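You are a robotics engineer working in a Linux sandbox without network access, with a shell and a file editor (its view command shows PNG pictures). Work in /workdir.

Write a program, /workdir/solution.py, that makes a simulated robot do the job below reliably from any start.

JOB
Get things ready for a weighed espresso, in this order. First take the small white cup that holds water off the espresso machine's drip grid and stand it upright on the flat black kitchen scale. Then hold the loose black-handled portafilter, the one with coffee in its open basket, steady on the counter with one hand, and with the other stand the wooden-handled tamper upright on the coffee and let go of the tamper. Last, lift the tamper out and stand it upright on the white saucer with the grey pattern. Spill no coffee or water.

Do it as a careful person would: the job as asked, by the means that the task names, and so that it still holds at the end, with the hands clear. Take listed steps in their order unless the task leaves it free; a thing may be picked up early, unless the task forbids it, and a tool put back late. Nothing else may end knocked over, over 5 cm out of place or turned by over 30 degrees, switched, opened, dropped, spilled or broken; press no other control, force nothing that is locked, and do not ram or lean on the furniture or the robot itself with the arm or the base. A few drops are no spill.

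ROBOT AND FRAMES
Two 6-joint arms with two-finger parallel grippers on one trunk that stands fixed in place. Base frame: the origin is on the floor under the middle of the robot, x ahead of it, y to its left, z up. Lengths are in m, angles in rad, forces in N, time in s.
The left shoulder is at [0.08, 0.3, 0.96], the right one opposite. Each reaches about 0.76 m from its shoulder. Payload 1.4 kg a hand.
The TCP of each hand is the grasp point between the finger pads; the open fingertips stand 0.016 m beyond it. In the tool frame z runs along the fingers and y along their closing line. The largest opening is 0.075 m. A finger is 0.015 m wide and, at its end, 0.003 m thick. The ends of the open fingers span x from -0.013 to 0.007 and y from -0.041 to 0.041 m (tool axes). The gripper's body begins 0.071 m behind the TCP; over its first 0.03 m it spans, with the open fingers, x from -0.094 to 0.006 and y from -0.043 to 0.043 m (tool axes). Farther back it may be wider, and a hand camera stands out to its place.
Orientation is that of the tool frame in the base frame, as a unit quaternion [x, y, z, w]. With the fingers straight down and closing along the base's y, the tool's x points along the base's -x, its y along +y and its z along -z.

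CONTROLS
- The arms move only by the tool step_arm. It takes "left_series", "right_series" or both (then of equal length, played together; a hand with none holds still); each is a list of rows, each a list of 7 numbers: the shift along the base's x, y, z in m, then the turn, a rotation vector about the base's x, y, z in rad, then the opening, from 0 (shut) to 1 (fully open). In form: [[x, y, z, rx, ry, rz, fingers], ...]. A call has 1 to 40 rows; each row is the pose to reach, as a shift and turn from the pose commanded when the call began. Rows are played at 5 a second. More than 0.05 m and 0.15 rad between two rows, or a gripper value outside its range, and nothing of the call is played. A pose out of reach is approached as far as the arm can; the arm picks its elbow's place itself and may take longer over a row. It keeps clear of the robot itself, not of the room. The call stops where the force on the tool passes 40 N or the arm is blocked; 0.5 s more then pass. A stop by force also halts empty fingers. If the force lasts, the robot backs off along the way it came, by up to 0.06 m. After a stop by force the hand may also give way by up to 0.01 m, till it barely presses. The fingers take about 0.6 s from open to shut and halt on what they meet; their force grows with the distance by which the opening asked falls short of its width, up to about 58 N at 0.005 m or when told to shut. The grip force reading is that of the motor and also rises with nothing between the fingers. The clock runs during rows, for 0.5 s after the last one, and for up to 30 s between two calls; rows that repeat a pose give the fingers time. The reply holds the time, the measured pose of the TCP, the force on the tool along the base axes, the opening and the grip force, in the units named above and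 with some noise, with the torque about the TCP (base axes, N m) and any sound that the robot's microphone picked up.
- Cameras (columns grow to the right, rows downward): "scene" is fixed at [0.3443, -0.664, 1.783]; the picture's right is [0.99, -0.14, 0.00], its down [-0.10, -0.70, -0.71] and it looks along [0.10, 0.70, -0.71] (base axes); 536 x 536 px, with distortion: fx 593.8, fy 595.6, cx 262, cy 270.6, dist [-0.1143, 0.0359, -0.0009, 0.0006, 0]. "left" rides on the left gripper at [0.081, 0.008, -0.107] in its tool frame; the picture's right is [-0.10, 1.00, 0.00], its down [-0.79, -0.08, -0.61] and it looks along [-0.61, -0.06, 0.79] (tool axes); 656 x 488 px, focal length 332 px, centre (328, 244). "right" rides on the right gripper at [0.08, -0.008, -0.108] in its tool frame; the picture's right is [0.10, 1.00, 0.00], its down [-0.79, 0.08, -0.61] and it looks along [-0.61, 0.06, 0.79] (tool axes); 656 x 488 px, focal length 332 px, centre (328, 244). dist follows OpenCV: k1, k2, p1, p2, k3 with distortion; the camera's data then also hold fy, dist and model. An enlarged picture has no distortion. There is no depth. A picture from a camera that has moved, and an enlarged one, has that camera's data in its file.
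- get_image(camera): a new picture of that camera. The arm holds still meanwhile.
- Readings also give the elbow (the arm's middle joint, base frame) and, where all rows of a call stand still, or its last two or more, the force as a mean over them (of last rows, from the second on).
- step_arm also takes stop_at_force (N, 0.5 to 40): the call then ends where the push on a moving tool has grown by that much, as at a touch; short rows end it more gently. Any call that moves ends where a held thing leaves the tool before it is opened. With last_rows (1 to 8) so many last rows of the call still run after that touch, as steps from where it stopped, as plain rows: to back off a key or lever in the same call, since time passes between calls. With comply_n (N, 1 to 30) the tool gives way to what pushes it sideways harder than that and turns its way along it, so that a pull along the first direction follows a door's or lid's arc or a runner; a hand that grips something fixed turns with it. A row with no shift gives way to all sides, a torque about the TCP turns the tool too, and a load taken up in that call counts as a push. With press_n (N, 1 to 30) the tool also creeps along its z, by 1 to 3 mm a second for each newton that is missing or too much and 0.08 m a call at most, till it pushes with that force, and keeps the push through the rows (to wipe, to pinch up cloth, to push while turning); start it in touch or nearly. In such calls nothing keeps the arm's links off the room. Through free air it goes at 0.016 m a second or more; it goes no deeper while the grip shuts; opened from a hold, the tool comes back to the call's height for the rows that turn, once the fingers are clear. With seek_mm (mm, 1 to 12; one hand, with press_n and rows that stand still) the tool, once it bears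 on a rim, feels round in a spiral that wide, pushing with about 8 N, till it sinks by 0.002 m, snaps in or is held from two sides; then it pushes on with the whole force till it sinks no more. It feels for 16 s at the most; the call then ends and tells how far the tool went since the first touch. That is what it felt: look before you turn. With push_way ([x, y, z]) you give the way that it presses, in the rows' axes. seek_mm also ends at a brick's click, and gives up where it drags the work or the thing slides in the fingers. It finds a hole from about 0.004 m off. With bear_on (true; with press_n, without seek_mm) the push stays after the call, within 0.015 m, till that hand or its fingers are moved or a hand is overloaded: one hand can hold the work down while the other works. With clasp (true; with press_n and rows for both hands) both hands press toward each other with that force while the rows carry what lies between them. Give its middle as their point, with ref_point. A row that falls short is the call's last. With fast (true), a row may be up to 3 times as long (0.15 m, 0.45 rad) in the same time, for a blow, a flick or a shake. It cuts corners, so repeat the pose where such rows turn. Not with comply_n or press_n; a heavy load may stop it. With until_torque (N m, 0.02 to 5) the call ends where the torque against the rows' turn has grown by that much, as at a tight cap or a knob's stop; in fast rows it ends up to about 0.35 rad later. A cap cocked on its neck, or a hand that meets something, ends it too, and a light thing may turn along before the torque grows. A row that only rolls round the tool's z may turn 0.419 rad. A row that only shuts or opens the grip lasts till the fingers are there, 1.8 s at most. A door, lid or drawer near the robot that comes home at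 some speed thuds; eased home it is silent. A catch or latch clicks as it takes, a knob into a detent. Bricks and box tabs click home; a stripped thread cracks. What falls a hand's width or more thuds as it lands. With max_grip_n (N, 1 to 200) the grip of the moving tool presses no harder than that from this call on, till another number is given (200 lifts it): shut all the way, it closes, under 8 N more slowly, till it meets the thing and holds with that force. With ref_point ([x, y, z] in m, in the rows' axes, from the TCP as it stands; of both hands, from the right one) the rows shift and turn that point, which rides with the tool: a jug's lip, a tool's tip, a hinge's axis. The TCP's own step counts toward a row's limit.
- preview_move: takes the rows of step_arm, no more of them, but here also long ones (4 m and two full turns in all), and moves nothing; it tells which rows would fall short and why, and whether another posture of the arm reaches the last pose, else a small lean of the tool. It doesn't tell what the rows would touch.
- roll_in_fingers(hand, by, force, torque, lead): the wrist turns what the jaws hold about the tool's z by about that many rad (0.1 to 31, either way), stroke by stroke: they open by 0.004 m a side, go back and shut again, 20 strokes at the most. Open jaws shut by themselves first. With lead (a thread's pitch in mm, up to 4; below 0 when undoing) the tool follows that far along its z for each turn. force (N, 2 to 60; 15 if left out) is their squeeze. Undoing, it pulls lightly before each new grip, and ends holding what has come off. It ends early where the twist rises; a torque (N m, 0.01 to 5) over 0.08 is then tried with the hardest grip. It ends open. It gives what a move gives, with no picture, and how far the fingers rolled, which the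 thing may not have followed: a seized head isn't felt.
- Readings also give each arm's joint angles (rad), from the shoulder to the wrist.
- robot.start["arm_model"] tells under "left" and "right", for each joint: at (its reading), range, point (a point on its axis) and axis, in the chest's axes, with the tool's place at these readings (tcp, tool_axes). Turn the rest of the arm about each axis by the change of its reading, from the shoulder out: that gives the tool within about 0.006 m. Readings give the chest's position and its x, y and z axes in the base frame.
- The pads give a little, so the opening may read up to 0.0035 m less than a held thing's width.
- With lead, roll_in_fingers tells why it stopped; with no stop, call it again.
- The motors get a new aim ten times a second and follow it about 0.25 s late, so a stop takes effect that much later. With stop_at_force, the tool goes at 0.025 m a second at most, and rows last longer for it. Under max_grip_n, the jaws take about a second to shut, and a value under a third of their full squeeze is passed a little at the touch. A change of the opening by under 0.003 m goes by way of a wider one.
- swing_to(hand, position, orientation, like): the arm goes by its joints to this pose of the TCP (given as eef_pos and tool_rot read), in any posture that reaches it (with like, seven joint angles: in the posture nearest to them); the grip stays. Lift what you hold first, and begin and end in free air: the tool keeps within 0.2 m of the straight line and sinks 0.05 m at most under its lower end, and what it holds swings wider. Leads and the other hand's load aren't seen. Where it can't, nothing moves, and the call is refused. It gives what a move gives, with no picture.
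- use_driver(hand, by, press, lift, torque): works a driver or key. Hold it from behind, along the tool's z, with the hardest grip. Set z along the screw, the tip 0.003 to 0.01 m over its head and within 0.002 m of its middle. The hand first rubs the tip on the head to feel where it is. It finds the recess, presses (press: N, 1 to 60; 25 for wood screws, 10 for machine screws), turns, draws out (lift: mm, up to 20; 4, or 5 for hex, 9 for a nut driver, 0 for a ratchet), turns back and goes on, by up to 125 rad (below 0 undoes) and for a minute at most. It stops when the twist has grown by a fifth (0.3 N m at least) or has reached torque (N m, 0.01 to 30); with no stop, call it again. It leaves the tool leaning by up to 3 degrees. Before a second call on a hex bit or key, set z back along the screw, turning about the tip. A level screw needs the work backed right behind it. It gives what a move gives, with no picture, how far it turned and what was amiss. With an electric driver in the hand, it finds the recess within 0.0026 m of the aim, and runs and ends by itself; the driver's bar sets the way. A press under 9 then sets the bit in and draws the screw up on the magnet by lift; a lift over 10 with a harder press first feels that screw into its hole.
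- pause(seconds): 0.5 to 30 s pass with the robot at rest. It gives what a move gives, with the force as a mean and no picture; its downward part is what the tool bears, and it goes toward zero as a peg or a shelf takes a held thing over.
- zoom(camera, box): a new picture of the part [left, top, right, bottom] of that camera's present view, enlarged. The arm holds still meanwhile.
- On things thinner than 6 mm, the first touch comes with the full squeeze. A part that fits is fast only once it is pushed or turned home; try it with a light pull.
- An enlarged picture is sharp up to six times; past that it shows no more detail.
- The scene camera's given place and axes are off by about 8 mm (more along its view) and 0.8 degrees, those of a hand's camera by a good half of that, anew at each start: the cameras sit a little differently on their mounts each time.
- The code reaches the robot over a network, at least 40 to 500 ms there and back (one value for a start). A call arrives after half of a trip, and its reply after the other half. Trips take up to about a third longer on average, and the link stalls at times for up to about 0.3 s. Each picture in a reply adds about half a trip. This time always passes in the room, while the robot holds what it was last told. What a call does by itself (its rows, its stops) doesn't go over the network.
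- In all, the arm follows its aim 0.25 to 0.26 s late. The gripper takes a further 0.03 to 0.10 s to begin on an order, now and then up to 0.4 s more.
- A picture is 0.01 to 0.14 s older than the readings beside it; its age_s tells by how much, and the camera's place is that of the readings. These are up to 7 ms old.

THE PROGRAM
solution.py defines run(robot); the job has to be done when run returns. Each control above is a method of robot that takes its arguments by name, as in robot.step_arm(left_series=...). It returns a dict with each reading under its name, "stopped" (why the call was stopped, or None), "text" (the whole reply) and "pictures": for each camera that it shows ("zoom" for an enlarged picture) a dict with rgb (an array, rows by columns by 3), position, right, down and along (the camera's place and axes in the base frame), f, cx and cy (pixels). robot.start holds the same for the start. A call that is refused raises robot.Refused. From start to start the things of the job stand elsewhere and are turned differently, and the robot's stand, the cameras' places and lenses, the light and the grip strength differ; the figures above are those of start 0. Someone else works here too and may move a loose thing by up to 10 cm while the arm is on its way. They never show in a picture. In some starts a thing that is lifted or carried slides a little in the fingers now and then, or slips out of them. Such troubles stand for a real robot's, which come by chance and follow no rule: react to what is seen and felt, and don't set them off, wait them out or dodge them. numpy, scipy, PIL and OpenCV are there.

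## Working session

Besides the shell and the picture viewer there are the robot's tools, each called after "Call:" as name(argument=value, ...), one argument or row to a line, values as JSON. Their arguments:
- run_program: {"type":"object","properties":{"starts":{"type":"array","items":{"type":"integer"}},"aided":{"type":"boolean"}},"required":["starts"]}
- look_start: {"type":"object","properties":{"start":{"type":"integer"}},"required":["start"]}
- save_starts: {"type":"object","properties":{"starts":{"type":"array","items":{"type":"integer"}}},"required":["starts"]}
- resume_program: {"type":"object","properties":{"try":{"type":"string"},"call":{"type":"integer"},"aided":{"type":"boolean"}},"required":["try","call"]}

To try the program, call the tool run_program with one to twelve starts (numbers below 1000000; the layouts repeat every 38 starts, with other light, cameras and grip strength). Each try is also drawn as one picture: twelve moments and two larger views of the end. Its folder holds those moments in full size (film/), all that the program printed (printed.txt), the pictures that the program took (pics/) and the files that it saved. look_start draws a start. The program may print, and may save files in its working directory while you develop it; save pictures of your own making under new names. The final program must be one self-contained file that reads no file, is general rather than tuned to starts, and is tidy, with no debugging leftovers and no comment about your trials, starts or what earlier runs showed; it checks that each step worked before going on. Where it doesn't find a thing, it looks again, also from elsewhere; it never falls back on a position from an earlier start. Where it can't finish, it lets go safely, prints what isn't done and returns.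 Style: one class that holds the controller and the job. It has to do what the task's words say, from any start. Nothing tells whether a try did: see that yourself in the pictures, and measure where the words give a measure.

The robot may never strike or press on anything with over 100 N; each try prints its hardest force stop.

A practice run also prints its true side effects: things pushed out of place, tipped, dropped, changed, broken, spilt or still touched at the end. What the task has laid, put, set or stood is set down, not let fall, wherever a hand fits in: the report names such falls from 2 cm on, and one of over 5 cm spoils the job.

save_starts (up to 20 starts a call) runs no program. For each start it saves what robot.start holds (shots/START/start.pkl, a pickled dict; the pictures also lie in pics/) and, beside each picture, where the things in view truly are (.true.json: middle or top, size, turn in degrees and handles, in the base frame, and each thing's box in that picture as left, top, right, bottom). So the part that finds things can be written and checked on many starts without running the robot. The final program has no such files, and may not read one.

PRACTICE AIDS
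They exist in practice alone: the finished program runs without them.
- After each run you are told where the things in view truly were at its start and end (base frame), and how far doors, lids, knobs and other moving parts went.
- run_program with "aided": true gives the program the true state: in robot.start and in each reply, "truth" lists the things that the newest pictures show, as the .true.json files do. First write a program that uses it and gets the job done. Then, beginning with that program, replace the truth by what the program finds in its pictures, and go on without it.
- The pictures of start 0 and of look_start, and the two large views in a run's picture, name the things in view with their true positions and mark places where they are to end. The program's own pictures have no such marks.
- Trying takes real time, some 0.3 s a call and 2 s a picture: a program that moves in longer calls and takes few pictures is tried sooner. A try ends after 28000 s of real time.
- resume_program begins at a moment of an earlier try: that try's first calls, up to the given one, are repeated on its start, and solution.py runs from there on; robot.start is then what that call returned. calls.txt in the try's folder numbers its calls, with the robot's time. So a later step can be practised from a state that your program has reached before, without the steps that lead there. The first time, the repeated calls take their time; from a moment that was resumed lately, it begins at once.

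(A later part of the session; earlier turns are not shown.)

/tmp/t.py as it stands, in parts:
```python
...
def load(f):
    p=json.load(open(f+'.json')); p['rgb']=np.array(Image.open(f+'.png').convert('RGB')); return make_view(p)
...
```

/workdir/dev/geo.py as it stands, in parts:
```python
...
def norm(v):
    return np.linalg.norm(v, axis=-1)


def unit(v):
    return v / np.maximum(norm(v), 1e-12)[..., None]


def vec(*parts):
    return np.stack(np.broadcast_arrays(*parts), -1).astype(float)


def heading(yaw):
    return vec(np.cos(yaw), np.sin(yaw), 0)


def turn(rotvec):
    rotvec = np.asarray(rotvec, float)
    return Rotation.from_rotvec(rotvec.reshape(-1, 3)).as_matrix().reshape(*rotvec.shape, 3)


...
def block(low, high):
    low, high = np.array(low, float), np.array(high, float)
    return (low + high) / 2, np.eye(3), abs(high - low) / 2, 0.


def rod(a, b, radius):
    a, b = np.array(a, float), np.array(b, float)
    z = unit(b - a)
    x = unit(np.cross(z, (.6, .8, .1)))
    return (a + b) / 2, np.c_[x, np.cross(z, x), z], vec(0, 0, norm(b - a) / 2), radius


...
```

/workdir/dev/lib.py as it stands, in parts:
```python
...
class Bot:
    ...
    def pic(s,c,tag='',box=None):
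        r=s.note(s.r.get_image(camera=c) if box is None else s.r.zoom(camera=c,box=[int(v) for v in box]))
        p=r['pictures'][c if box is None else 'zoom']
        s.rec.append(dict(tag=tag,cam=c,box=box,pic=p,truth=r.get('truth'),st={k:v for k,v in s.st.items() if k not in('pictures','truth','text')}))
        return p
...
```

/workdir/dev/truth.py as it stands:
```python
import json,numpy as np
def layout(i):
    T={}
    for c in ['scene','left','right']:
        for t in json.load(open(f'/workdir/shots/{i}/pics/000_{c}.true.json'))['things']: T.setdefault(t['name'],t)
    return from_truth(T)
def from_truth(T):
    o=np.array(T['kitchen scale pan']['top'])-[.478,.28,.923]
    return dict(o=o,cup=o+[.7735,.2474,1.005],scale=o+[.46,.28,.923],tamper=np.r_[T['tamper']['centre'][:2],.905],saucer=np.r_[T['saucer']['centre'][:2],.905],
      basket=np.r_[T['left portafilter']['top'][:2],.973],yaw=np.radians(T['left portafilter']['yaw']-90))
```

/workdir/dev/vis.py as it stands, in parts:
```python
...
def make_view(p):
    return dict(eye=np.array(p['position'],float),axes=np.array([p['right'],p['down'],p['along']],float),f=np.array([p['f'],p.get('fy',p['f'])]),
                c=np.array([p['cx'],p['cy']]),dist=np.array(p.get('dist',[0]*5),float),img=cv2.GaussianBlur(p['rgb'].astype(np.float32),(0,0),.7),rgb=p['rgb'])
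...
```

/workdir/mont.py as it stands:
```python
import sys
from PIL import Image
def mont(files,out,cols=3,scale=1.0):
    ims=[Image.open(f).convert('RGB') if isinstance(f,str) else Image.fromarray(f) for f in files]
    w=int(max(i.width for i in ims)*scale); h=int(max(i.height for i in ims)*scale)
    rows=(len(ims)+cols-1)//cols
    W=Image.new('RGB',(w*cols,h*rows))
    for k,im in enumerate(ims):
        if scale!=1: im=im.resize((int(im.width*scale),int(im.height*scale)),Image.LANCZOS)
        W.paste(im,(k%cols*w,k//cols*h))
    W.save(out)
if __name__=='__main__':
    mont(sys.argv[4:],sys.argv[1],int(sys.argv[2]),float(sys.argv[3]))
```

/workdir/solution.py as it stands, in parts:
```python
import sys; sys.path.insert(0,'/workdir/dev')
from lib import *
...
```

```bash
cd /workdir/dev && cat > see.py <<'E'
from geo import *
from types import SimpleNamespace
import cv2
from scipy.ndimage import gaussian_filter1d, maximum_filter1d

DARK, WOOD, WHITE = range(3)


def bar(tone, *knots):
    """Edge probes (place, axis, radius, tone) on both sides of a tube through knots (x, y, z, radius in mm)."""
    knots, rows = np.array(knots) / 1000, []
    for a, b in zip(knots, knots[1:]):
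        count = int(np.clip(norm(b[:3] - a[:3]) / .006, 1, 12))
        for t in (np.arange(count) + .5) / count:
            at = a + (b - a) * t
            rows += [[*at[:3], *(way * unit(b[:3] - a[:3])), at[3], tone] for way in (1, -1)]
    return np.array(rows)


def hoop(tone, centre, radius, half=(0, 0), count=24):
    """Edge probes round a level circle or rounded rectangle (mm)."""
    half = vec(*half, 0)
    far = heading(np.arange(count) * 2 * np.pi / count) * (half + radius) * 1.42
    core = np.clip(far, -half, half)
    out = unit(far - core)
    return np.c_[(centre + core + out * radius) / 1000, np.cross(Z, out), np.zeros(count), np.full(count, tone)]


def probe_edges(probes, eye):
    out = unit(np.cross(probes[:, 3:6], eye - probes[:, :3]))
    return probes[:, :3] + out * probes[:, 6:7], out


def turned_edges(profile, creases, eye, step):
    """The visible edges of an upright turned body: points and outward directions."""
    knots = np.array(profile) / 1000
    sides = np.diff(knots, axis=0)
    normals = unit(sides[:, ::-1] * (1, -1))
    facing = np.arctan2(eye[1], eye[0])

    def ring(radius, z, angle):
        return vec(radius * np.cos(angle + facing), radius * np.sin(angle + facing), z)

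    points, outs = [], []
    for i, (knot, side, normal) in enumerate(zip(knots, sides, normals)):
        graze = (normal @ knot - normal[1] * eye[2]) / (normal[0] * norm(eye[:2]) + 1e-12)
        if abs(graze) < 1 and normal[0] > 0:
            count = max(1, round(norm(side) / step))
            along = knot + side * ((np.arange(count) + .5) / count)[:, None]
            for angle in np.arccos(graze), -np.arccos(graze):
                points.append(ring(*along.T, angle))
                outs.append(np.tile(ring(*normal, angle), (count, 1)))
        if i and knot[0]:
            angle = np.linspace(0, 2 * np.pi, int(2 * np.pi * knot[0] / step), endpoint=False)
            at, before, after = ring(*knot, angle), ring(*normals[i - 1], angle), ring(*normal, angle)
            to_eye = unit(eye - at)
            lit = (before * to_eye).sum(1), (after * to_eye).sum(1)
            keep = (lit[0] * lit[1] < 0) & (normals[i - 1] @ side < 0) | (np.minimum(*lit) > .05) & (i in creases)
            points.append(at[keep])
            outs.append(unit(np.cross(ring(1, 0, angle + np.pi / 2), to_eye))[keep])
    points, outs = np.concatenate(points), np.concatenate(outs)
    body = cv2.fillPoly(np.zeros((700, 320), np.uint8), [np.rint(np.array(profile) * 4 + (0, 240)).astype(np.int32)], 1)
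    rays = points[:, None] + unit(eye - points)[:, None] * np.arange(.002, .13, .0015)[:, None]
    hidden = np.all([body[np.clip(r[..., 2] * 4000 + 240.5, 0, 699).astype(int),
                          np.clip(norm(r[..., :2]) * 4000 + .5, 0, 319).astype(int)].any(1)
                     for r in (rays + outs[:, None] * 5e-4, rays - outs[:, None] * 5e-4)], 0)
    return points[~hidden], outs[~hidden]


def project(view, points):
    d = (points - view.eye) @ view.axes.T
    xy = d[..., :2] / np.maximum(d[..., 2:], 1e-3)
    if view.dist.any():
        r2 = np.minimum((xy * xy).sum(-1, keepdims=True), 1.5)
        k1, k2, p1, p2, k3 = view.dist
        xy = xy * (1 + r2 * (k1 + r2 * (k2 + r2 * k3)) + 2 * (xy @ (p2, p1))[..., None]) + r2 * (p2, p1)
    return xy * view.focus + view.centre


def sample(image, pixels):
    flat = pixels.reshape(-1, 2).astype(np.float32)
    rows = np.resize(flat, (len(flat) // 1024 + 1, 1024, 2))
    values = cv2.remap(image, rows, None, cv2.INTER_LINEAR, borderMode=cv2.BORDER_CONSTANT)
    return values.reshape(-1, *image.shape[2:])[:len(flat)].reshape(*pixels.shape[:-1], *image.shape[2:])


def make_view(picture):
    image = cv2.GaussianBlur(picture['rgb'].astype(np.float32), (0, 0), .7)
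    log = np.log(image + 8)
    light, warm = log.mean(2), log[..., 0] - log[..., 2]
    free = np.pad(np.ones((light.shape[0] - 6, light.shape[1] - 6), np.float32), 3)
    return SimpleNamespace(eye=np.array(picture['position'], float), image=image, free=free, rgb=picture['rgb'],
                           axes=np.array([picture[k] for k in ('right', 'down', 'along')], float),
                           focus=vec(picture['f'], picture.get('fy', picture['f'])),
                           centre=vec(picture['cx'], picture['cy']) - .5, dist=np.array(picture.get('dist', [0.] * 5)),
                           tones=[-light * .7, warm * 2, light * .7 - warm * 2])


def contrast(view, probes, places, gap):
    """How well the colours on both sides of a thing's edges agree with it, at each place (x, y, z, yaw)."""
    rot = np.swapaxes(turn(places[:, 3:] * Z), 1, 2)
    points = places[:, None, :3] + probes[:, :3] @ rot
    out = unit(np.cross(probes[:, 3:6] @ rot, view.eye - points))
    radius = probes[:, 6:7]
    inner = project(view, points + out * np.where(radius > 0, np.maximum(radius - gap, 0), -gap))
    outer = project(view, points + out * (radius + gap))
    total = 0
    for tone, image in enumerate(view.tones):
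        mine = probes[:, 7] == tone
        if mine.any():
            a, b = inner[:, mine], outer[:, mine]
            seen = sample(view.free, a) * sample(view.free, b) > .99
            total = total + (seen * np.clip((sample(image, a) - sample(image, b)) / .4, -1, 1)).sum(1)
    return total / len(probes)


def search(view, probes, centre, span, gap, rng, keep=3):
    """The likeliest few places (x, y, z, yaw) of a thing within span of centre."""
    grain = vec(gap, gap, gap, gap / norm(probes[:, :2]).max())
    count = int(np.clip(np.prod(np.maximum(span[:3] / gap * 2, 1)), 1500, 16000))
    places = centre + rng.uniform(-1, 1, (count, 4)) * span
    places[0] = centre
    for parents, children, scatter in (80, 50, 1.5), (30, 50, .8), (12, 60, .4), (keep, 0, 0):
        scores = np.concatenate([contrast(view, probes, part, gap) for part in np.array_split(places, len(places) // 2000 + 1)])
        order = np.argsort(-scores)[:2500]
        places, scores, best = places[order], scores[order], []
        while len(places) and len(best) < parents:
            best.append((places[0], scores[0]))
            far = norm(places[:, :3] - places[0, :3]) > gap * (1.5 if children else 6)
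            places, scores = places[far], scores[far]
        if not children:
            return best
        places = np.array([place for place, _ in best])[:, None] + rng.normal(0, scatter, (len(best), children, 4)) * grain * (np.arange(children) > 0)[:, None]
        places[:, children // 2:, 3] = centre[3] + rng.uniform(-1, 1, (len(best), children - children // 2)) * span[3]
        places = np.clip(places.reshape(-1, 4), centre - span, centre + span)


def edge_strength(view, pixels, across, reach):
    line = pixels[:, None] + np.arange(-reach - 1, reach + 2)[:, None] * across[:, None]
    colour = sum(sample(view.image, line + k * across[:, None, ::-1] * (1, -1)) for k in (-1.2, 0, 1.2)) / 3
    slope = (colour[:, :-2] - colour[:, 2:]) / (12 + .05 * (colour[:, :-2] + colour[:, 2:]).mean(-1, keepdims=True))
    return np.sqrt(slope.mean(-1) ** 2 + 4 * slope.var(-1))


def fit(view, edges, place, rot, spread, span, rng):
    """Lays a model on the picture's edges. edges(place, rot) gives its points and their outward directions.

    spread (a shift and a turn) tells how far off the first pose may be, span how far to search."""
    moved = np.zeros(6)
    for scale in 1, .35, .12, 0, 0, 0:
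        points, outs, share = edges(place, rot)
        pixels = project(view, points)
        seen = sample(view.free, pixels) > .99
        if seen.sum() < 15:
            return None
        points, outs, pixels = points[seen], outs[seen], pixels[seen]
        across = unit(project(view, points + 1e-4 * outs) - pixels)
        ways = [*np.eye(3), *(np.cross(axis, points - place) for axis in np.eye(3))]
        slopes = np.stack([((project(view, points + 1e-5 * way) - pixels) * across).sum(1) / 1e-5 for way in ways], 1)
        rows = np.arange(len(points))
        if scale:
            trials = rng.uniform(-1, 1, (3000, 6)) * span * scale * (np.arange(3000) > 0)[:, None]
            shifts = trials @ slopes.T
            reach = int(np.clip(np.percentile(abs(shifts[::10]), 97), 4, 90))
            blur = max(.8, reach / 14)
            strength = edge_strength(view, pixels, across, reach)
            strength = gaussian_filter1d(maximum_filter1d(strength / (strength + .5), 2 * int(blur) + 1, 1), blur, 1)
            strength = np.pad(strength - strength.mean(1, keepdims=True) / 2, ((0, 0), (1, 1)))
            scores = strength[rows, np.clip(np.rint(shifts).astype(int) + reach + 1, 0, 2 * reach + 2)].mean(1)
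            step = trials[(scores - .004 * (((moved + trials) / spread) ** 2).sum(1)).argmax()]
        else:
            strength = edge_strength(view, pixels, across, 4)
            peaks = (strength[:, 1:-1] >= strength[:, :-2]) & (strength[:, 1:-1] > strength[:, 2:])
            at = (np.sqrt(strength[:, 1:-1]) * peaks * np.exp(-np.arange(-3, 4) ** 2 / 12)).argmax(1)
            a, b, c = (strength[rows, at + k] for k in range(3))
            offsets = at - 3 + np.clip(.5 * (a - c) / np.minimum(a - 2 * b + c, -1e-6), -.5, .5)
            trust, step = peaks[rows, at] * b ** 2 / (b ** 2 + .09), np.zeros(6)
            for _ in range(5):
                weighed = slopes.T * trust / (1 + ((offsets - slopes @ step) / .8) ** 2) / 4
                step = np.linalg.solve(weighed @ slopes + np.diag(spread ** -2.), weighed @ offsets - moved / spread ** 2)
        moved, place, rot = moved + step, place + step[:3], turn(step[3:]) @ rot
    good = (trust > .4) & (abs(offsets - slopes @ step) < 1.1)
    return SimpleNamespace(place=place, rot=rot, quality=good.mean(), share=share * seen.mean(),
                           cov=np.linalg.inv(weighed @ slopes + np.diag(vec(.1, .1, .1, 1, 1, 1) ** -2)),
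                           dbg=(pixels + across * (slopes @ step)[:, None], good, offsets - slopes @ step, points, across))
E
cat > things.py <<'E'
from see import *
COUNTER = .905
def post(tone, *knots):
    return bar(tone, *[(0, 0, z, r) for r, z in knots])
NONE = np.zeros((0, 8))
def thing(height, solids, profile=None, creases=(), exact=NONE, rough=NONE, gap=.005):
    return SimpleNamespace(height=height, solids=solids, profile=profile, creases=creases, exact=exact, probes=np.r_[exact, rough], gap=gap)
def handle_at(d):
    return d, 0, -39 - .25 * (d - 107)
THINGS = {
 'cup': thing(.1, [rod((0,0,0),(0,0,.053),.032), block((.03,-.005,.015),(.053,.005,.053))],
     [(0,0),(14,0),(14.9,4),(18.8,8),(24.2,15),(27.4,24),(30,35),(31.3,51),(30.5,52.9),(28.3,52.3),(27,30),(15,8),(0,6)],
     exact=bar(WHITE,(33,0,20,3.8),(40,0,24,3.8),(46,0,31,3.8),(48,0,39,3.8),(44,0,46,3.8),(37,0,48,3.8)),
     rough=np.r_[post(WHITE,(26,20),(30,35),(31,51)),hoop(WHITE,(0,0,52),31,count=12)],gap=.004),
 'tamper': thing(0, [rod((0,0,0),(0,0,.012),.0285), rod((0,0,0),(0,0,.086),.021)],
     [(0,0),(28.5,0),(28.5,5.5),(12.5,17),(12,20),(10.3,30),(11.2,40),(12.5,48.3),(14.9,55.5),(18.9,62),(20.8,67),(20.9,72),(20.3,77),(17.1,81.6),(12.7,83.8),(8,85.4),(0,86)],(2,),
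     rough=np.r_[post(WOOD,(11,22),(11.5,44),(20,66),(20.5,79)),hoop(WOOD,(0,0,75),20,count=8)]),
 'saucer': thing(0, [rod((0,0,0),(0,0,.016),.06)], exact=hoop(WHITE,(0,0,15.5),59.5,count=120)),
 'scale': thing(0, [block((-.11,-.085,0),(.11,.085,.018))], exact=hoop(DARK,(0,0,16),20,(90,65),120),gap=.01),
 'portafilter': thing(.068, [rod((0,0,-.068),(0,0,0),.04), rod(vec(*handle_at(40))/1000,vec(*handle_at(176))/1000,.016)],
     [(0,-34),(24,-34),(33.5,-20),(34,-2),(35,-1),(34,0),(29.5,0),(29.5,-17),(0,-17)],(6,),
     exact=np.r_[bar(DARK,(*handle_at(60),12),(*handle_at(132),12.5)),bar(DARK,(*handle_at(148),15.5),(*handle_at(170),15.5))],
     rough=hoop(DARK,(0,0,0),28)),
}
def edges_of(view,model,keep=None):
    def edges(place, rot):
        eye = rot.T @ (view.eye - place)
        points, outs = probe_edges(model.exact, eye)
        if model.profile:
            more = turned_edges(model.profile, model.creases, eye, max(.002, 2 * norm(eye) / view.focus[0]))
            points, outs = np.r_[points, more[0]], np.r_[outs, more[1]]
        return place + points @ rot.T, outs @ rot.T, 1.
    return edges
def draw(view,fits,img=None,zoom=1):
    im=np.ascontiguousarray((255*(view.rgb/255.)**.7).astype(np.uint8)) if img is None else img
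    if zoom!=1: im=cv2.resize(im,None,fx=zoom,fy=zoom,interpolation=cv2.INTER_CUBIC)
    for f in fits:
        if f:
            for (a,b),g in zip((f.dbg[0]+.5)*zoom-.5,f.dbg[1]): cv2.circle(im,(int(round(a*8)),int(round(b*8))),7,(0,255,0) if g else (255,0,0),-1,cv2.LINE_AA,3)
    return im
E
cat > /tmp/s1.py <<'E'
import sys; sys.path.insert(0,'/workdir/dev'); sys.path.insert(0,'/workdir')
from things import *
from truth import layout
import pickle,time
from mont import mont
rng=np.random.default_rng(0); ims=[]
for s in range(int(sys.argv[1]),int(sys.argv[2])):
    W=layout(s); v=make_view(pickle.load(open(f'/workdir/shots/{s}/start.pkl','rb'))['pictures']['scene']); W['portafilter']=W['basket']; out=[]; F=[]; t=time.time()
    for n,m in THINGS.items():
        span=vec(.17,1.0,0,{'portafilter':np.pi,'cup':np.pi,'scale':.3}.get(n,0)); c=vec(.48,0,COUNTER+m.height,0)
        if n=='cup': c[:2]=W['o'][:2]+(.77,.23); span[:2]=.07,.38
        res=[]
        for p,sc in search(v,m.probes,c,span,m.gap,rng):
            f=fit(v,edges_of(v,m),p[:3],turn(p[3]*Z),vec(.02,.02,.01,.02,.02,.1),vec(.004,.004,.004,.01,.01,.04),rng)
            res.append((sc,f.quality if f else 0,norm(p[:2]-W[n][:2]),f))
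        F.append(res[0][3])
        out.append(n[:4]+' '+' '.join('%.2f/%.2f%s'%(a,b,'*' if d<.05 else ' ') for a,b,d,_ in res[:2]))
    print(s,' | '.join(out),'%.1fs'%(time.time()-t),flush=True); ims.append(draw(v,F))
mont(ims[:12],'/tmp/a.png',4,.9)
E
(python3 /tmp/s1.py 19 38 > /tmp/o2 &  python3 /tmp/s1.py 0 19; wait; cat /tmp/o2)
```

```text
0 cup 0.73/0.87* 0.55/0.52* | tamp 0.93/0.90* 0.62/0.35  | sauc 0.97/1.00* 0.83/0.57  | scal 1.00/0.97* 0.60/0.65  | port 0.99/0.79* 0.73/0.46  7.1s
1 cup 0.74/0.56  0.73/0.61  | tamp 1.00/0.86* 0.93/0.36  | sauc 0.97/1.00* 0.58/0.48  | scal 0.80/0.93* 0.57/0.42  | port 1.00/0.73* 0.58/0.31  6.6s
2 cup 0.81/0.89* 0.58/0.35  | tamp 0.96/0.93* 0.63/0.39  | sauc 0.97/1.00* 0.58/0.33  | scal 0.75/0.82* 0.54/0.60  | port 0.99/0.72* 0.71/0.47  6.3s
3 cup 0.75/0.85* 0.72/0.56  | tamp 1.00/0.91* 0.70/0.38  | sauc 0.57/0.80* 0.53/0.34  | scal 0.77/0.71* 0.51/0.31  | port 0.91/0.79* 0.65/0.35  5.4s
4 cup 0.64/0.44  0.63/0.43* | tamp 0.99/0.94* 0.49/0.38  | sauc 0.97/0.98* 0.40/0.29  | scal 0.91/1.00* 0.43/0.46  | port 1.00/0.78* 0.59/0.34  5.1s
5 cup 0.77/0.86* 0.66/0.73* | tamp 0.96/0.90* 0.53/0.42  | sauc 0.73/0.73* 0.57/0.52  | scal 0.98/0.88* 0.63/0.44  | port 0.76/0.39  0.72/0.35  6.9s
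6 cup 0.83/0.87* 0.67/0.61* | tamp 0.94/0.90* 0.58/0.36  | sauc 1.00/1.00* 0.56/0.34  | scal 1.00/0.98* 0.64/0.51  | port 0.99/0.72* 0.74/0.38  7.1s
7 cup 0.63/0.45  0.58/0.40  | tamp 0.92/0.89* 0.64/0.28  | sauc 0.94/1.00* 0.45/0.28  | scal 0.94/0.89* 0.53/0.46  | port 0.94/0.80* 0.54/0.27  6.0s
8 cup 0.71/0.90* 0.68/0.52  | tamp 0.99/0.92* 0.56/0.34  | sauc 0.95/1.00* 0.41/0.57  | scal 0.79/0.78* 0.44/0.20  | port 1.00/0.68* 0.78/0.46  5.5s
9 cup 0.77/0.79* 0.64/0.44* | tamp 0.97/0.88* 0.59/0.30  | sauc 0.99/1.00* 0.55/0.33  | scal 0.89/0.47* 0.56/0.33  | port 0.92/0.76* 0.67/0.39  5.7s
10 cup 0.65/0.75* 0.64/0.43  | tamp 0.99/0.87* 0.56/0.50  | sauc 0.96/0.93* 0.59/0.44  | scal 1.00/0.97* 0.57/0.39  | port 0.90/0.67* 0.72/0.35  6.2s
11 cup 0.67/0.64* 0.64/0.55  | tamp 0.90/0.89* 0.73/0.88  | sauc 1.00/1.00* 0.57/0.56  | scal 0.93/0.93* 0.53/0.58  | port 0.76/0.39  0.74/0.57  5.7s
12 cup 0.79/0.79* 0.57/0.64* | tamp 0.95/0.93* 0.58/0.38  | sauc 0.88/0.79* 0.55/0.66  | scal 1.00/0.90* 0.57/0.52  | port 0.99/0.70* 0.69/0.34  5.6s
13 cup 0.70/0.58  0.67/0.54  | tamp 1.00/0.94* 0.73/0.29  | sauc 0.92/0.86* 0.49/0.61  | scal 0.72/0.78* 0.50/0.38  | port 0.94/0.74* 0.64/0.32  5.4s
14 cup 0.62/0.49  0.53/0.55* | tamp 0.92/0.88* 0.60/0.39  | sauc 0.92/1.00* 0.69/0.58  | scal 1.00/0.94* 0.44/0.39  | port 0.73/0.53  0.72/0.51  5.0s
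15 cup 0.69/0.58* 0.60/0.43  | tamp 0.93/0.85* 0.59/0.46  | sauc 0.96/1.00* 0.60/0.59  | scal 1.00/0.96* 0.51/0.62  | port 0.99/0.71* 0.69/0.45  4.9s
16 cup 0.85/0.80* 0.65/0.62  | tamp 0.96/0.94* 0.69/0.53  | sauc 0.93/1.00* 0.69/0.52  | scal 1.00/0.82* 0.57/0.56  | port 1.00/0.72* 0.77/0.38  5.0s
17 cup 0.72/0.40  0.62/0.36  | tamp 1.00/0.95* 0.68/0.30  | sauc 0.97/1.00* 0.48/0.38  | scal 0.92/0.91* 0.51/0.45  | port 0.71/0.33  0.66/0.41  5.7s
18 cup 0.68/0.54  0.66/0.51  | tamp 0.95/0.94* 0.80/0.36  | sauc 1.00/1.00* 0.51/0.47  | scal 0.78/0.63* 0.51/0.42  | port 0.92/0.74* 0.65/0.23  5.9s
19 cup 0.71/0.48  0.65/0.59  | tamp 0.90/0.95* 0.62/0.92* | sauc 1.00/1.00* 0.55/0.49  | scal 0.98/0.98* 0.57/0.39  | port 0.95/0.70* 0.71/0.35  6.6s
20 cup 0.62/0.49  0.62/0.59  | tamp 0.91/0.92* 0.52/0.49  | sauc 0.98/0.98* 0.54/0.38  | scal 0.95/0.93* 0.53/0.49  | port 0.98/0.74* 0.88/0.33  5.3s
21 cup 0.85/0.88* 0.65/0.49* | tamp 0.97/0.92* 0.54/0.40  | sauc 0.76/0.74* 0.61/0.42  | scal 1.00/1.00* 0.56/0.46  | port 0.98/0.71* 0.74/0.37  4.9s
22 cup 0.71/0.49  0.70/0.54  | tamp 0.91/0.90* | sauc 0.94/1.00* 0.56/0.34  | scal 0.95/0.96* 0.61/0.53  | port 0.99/0.64* 0.75/0.44  5.8s
23 cup 0.67/0.59* 0.59/0.54  | tamp 0.89/0.94* 0.75/0.29* | sauc 0.95/1.00* 0.57/0.41  | scal 1.00/0.94* 0.58/0.50  | port 0.99/0.74* 0.75/0.32  5.1s
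24 cup 0.73/0.51  0.65/0.55  | tamp 1.00/0.90* 0.61/0.52  | sauc 1.00/1.00* 0.44/0.27  | scal 1.00/0.98* 0.51/0.57  | port 0.91/0.76* 0.60/0.38  5.7s
25 cup 0.70/0.47  0.68/0.51  | tamp 0.88/0.88* 0.63/0.47  | sauc 1.00/1.00* 0.53/0.33  | scal 0.86/0.82* 0.58/0.47  | port 0.95/0.81* 0.73/0.37  6.2s
26 cup 0.74/0.43  0.68/0.52  | tamp 1.00/0.85* 0.68/0.19  | sauc 0.95/0.90* 0.66/0.39  | scal 0.88/0.94* 0.55/0.42  | port 0.98/0.76* 0.67/0.41  5.7s
27 cup 0.70/0.63  0.63/0.52  | tamp 1.00/0.94* 0.69/0.41  | sauc 0.96/1.00* 0.47/0.38  | scal 0.65/0.73* 0.54/0.38  | port 0.72/0.57* 0.69/0.34  6.5s
28 cup 0.74/0.51  0.69/0.63* | tamp 0.96/0.93* 0.60/0.36  | sauc 0.98/1.00* 0.38/0.38  | scal 0.84/0.88* 0.47/0.33  | port 0.79/0.76* 0.70/0.39  5.6s
29 cup 0.73/0.79* 0.64/0.49  | tamp 0.97/0.95* 0.53/0.25  | sauc 0.99/1.00* 0.46/0.23  | scal 1.00/0.92* 0.39/0.22  | port 0.99/0.73* 0.69/0.40  5.9s
30 cup 0.66/0.63  0.65/0.57  | tamp 1.00/0.93* 0.51/0.43  | sauc 0.96/1.00* 0.50/0.41  | scal 0.78/0.76* 0.46/0.22  | port 0.97/0.64* 0.69/0.40  6.9s
31 cup 0.74/0.53  0.66/0.58* | tamp 1.00/0.92* 0.82/0.29  | sauc 0.99/1.00* 0.77/0.55  | scal 0.75/0.75* 0.49/0.36  | port 0.92/0.77* 0.77/0.27  5.9s
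32 cup 0.68/0.51* 0.65/0.46  | tamp 1.00/0.91* 0.76/0.44  | sauc 0.98/1.00* 0.57/0.45  | scal 1.00/0.98* 0.44/0.35  | port 1.00/0.67* 0.81/0.42  5.4s
33 cup 0.75/0.61* 0.69/0.44  | tamp 0.96/0.90* 0.66/0.31  | sauc 0.96/0.94* 0.44/0.47  | scal 0.78/0.93* 0.55/0.34  | port 0.98/0.70* 0.60/0.46  5.5s
34 cup 0.79/0.58  0.65/0.54* | tamp 0.98/0.90* 0.62/0.58  | sauc 0.94/1.00* 0.37/0.28  | scal 0.99/1.00* 0.54/0.47  | port 0.99/0.78* 0.76/0.35  5.5s
35 cup 0.76/0.68  0.75/0.67  | tamp 1.00/0.89* 0.73/0.27  | sauc 1.00/1.00* 0.57/0.43  | scal 0.70/0.87* 0.43/0.40* | port 0.93/0.70* 0.69/0.35  5.2s
36 cup 0.82/0.52  0.79/0.84* | tamp 1.00/0.95* 0.59/0.31  | sauc 1.00/1.00* 0.54/0.35  | scal 1.00/0.93* 0.44/0.57  | port 1.00/0.75* 0.64/0.25  5.8s
37 cup 0.68/0.69  0.67/0.91* | tamp 1.00/0.89* 0.57/0.38  | sauc 1.00/1.00* 0.62/0.68  | scal 0.96/0.93* 0.44/0.33  | port 1.00/0.69* 0.70/0.38  6.7s
```

```bash
cd /workdir/dev && cat > /tmp/s2.py <<'E'
import sys; sys.path.insert(0,'/workdir/dev'); sys.path.insert(0,'/workdir')
from things import *
from truth import layout
import pickle,time,json
from mont import mont
from PIL import Image
np.set_printoptions(precision=1,suppress=True,linewidth=200)
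rng=np.random.default_rng(0); ims=[]
def load(s,n):
    j=json.load(open(f'/workdir/runs/004_start{s}/pics/{n:03d}_zoom.json')); j['rgb']=np.array(Image.open(f'/workdir/runs/004_start{s}/pics/{n:03d}_zoom.png').convert('RGB')); return j
R6=pickle.load(open('/workdir/runs/006_start0/rec.pkl','rb'));R7=pickle.load(open('/workdir/runs/007_start0/rec.pkl','rb'))
jobs=[(s,load(s,2),'portafilter') for s in(0,5,10)]+[(0,R6[i]['pic'],'portafilter') for i in(2,10,11)]+[(0,R7[i]['pic'],'cup') for i in(4,6)]+[(5,load(5,1),'cup')]
for s,p,n in jobs:
    W=layout(s); W['portafilter']=W['basket']; v=make_view(p); m=THINGS[n]; c=np.r_[W[n],W['yaw'] if n!='cup' else -98*DEG]
    res=[]
    for pl,sc in search(v,m.probes,c,vec(.03,.03,.0 if v.eye[2]>1.5 else .03,.1),m.gap*.6,rng):
        f=fit(v,edges_of(v,m),pl[:3],turn(pl[3]*Z),vec(.02,.02,.02,.1,.1,.1),vec(.004,.004,.004,.05,.05,.04),rng)
        if f: res.append((f.quality,sc,f))
    q,sc,f=max(res,key=lambda r:r[0])
    print(s,n,'%.2f %.2f'%(sc,q),(f.place-W[n])*1e3,Rotation.from_matrix(turn(-c[3]*Z)@f.rot).as_rotvec()/DEG,np.sqrt(np.diag(f.cov))*[1e3,1e3,1e3,57,57,57])
    im=draw(v,[f])
    for a,b in project(v,edges_of(v,m)(f.place,f.rot)[0]): pass
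    ims.append(im)
mont(ims,'/tmp/a.png',3,1)
E
python3 /tmp/s2.py
```

```text
0 portafilter 0.99 0.72 [12.7 15.3 -5.6] [ 0.9 -1.7 -1.3] [0.5 1.9 2.4 0.4 0.5 0.5]
5 portafilter 0.98 0.68 [ 2.   4.5 17.9] [-0.8 -1.  -0.6] [1.9 1.7 3.  0.6 0.6 0.5]
10 portafilter 0.89 0.68 [14.   8.5  0.3] [-0.7 -1.1  0.4] [0.1 3.  2.5 0.5 0.5 0.7]
0 portafilter 0.83 0.62 [  6.8 -11.6  12. ] [-4.3 -4.  -2.4] [0.4 0.4 0.3 0.4 0.3 0.7]
0 portafilter 0.49 0.52 [ 26.7  -7.3 -10.1] [-0.5 -0.5  2.9] [0.5 1.7 0.2 0.4 0.2 5.5]
0 portafilter 0.47 0.54 [ 15.7 -17.6  -9.5] [-0.6 -1.2  3.5] [0.4 1.1 0.1 0.4 0.2 4.7]
0 cup 0.41 0.37 [-16.8 -31.2  30.3] [ 1.2 -0.9 -3.3] [0.8 0.3 0.1 0.2 0.3 3.5]
0 cup 0.37 0.29 [-7.2  5.3 -7.9] [ 1.6 -1.7  3.5] [0.7 0.2 0.1 0.3 0.2 1.7]
5 cup 0.83 0.65 [17.6 23.7  6.6] [-0.5  2.7  1.6] [3.9 4.  3.7 0.6 0.5 1.4]
```

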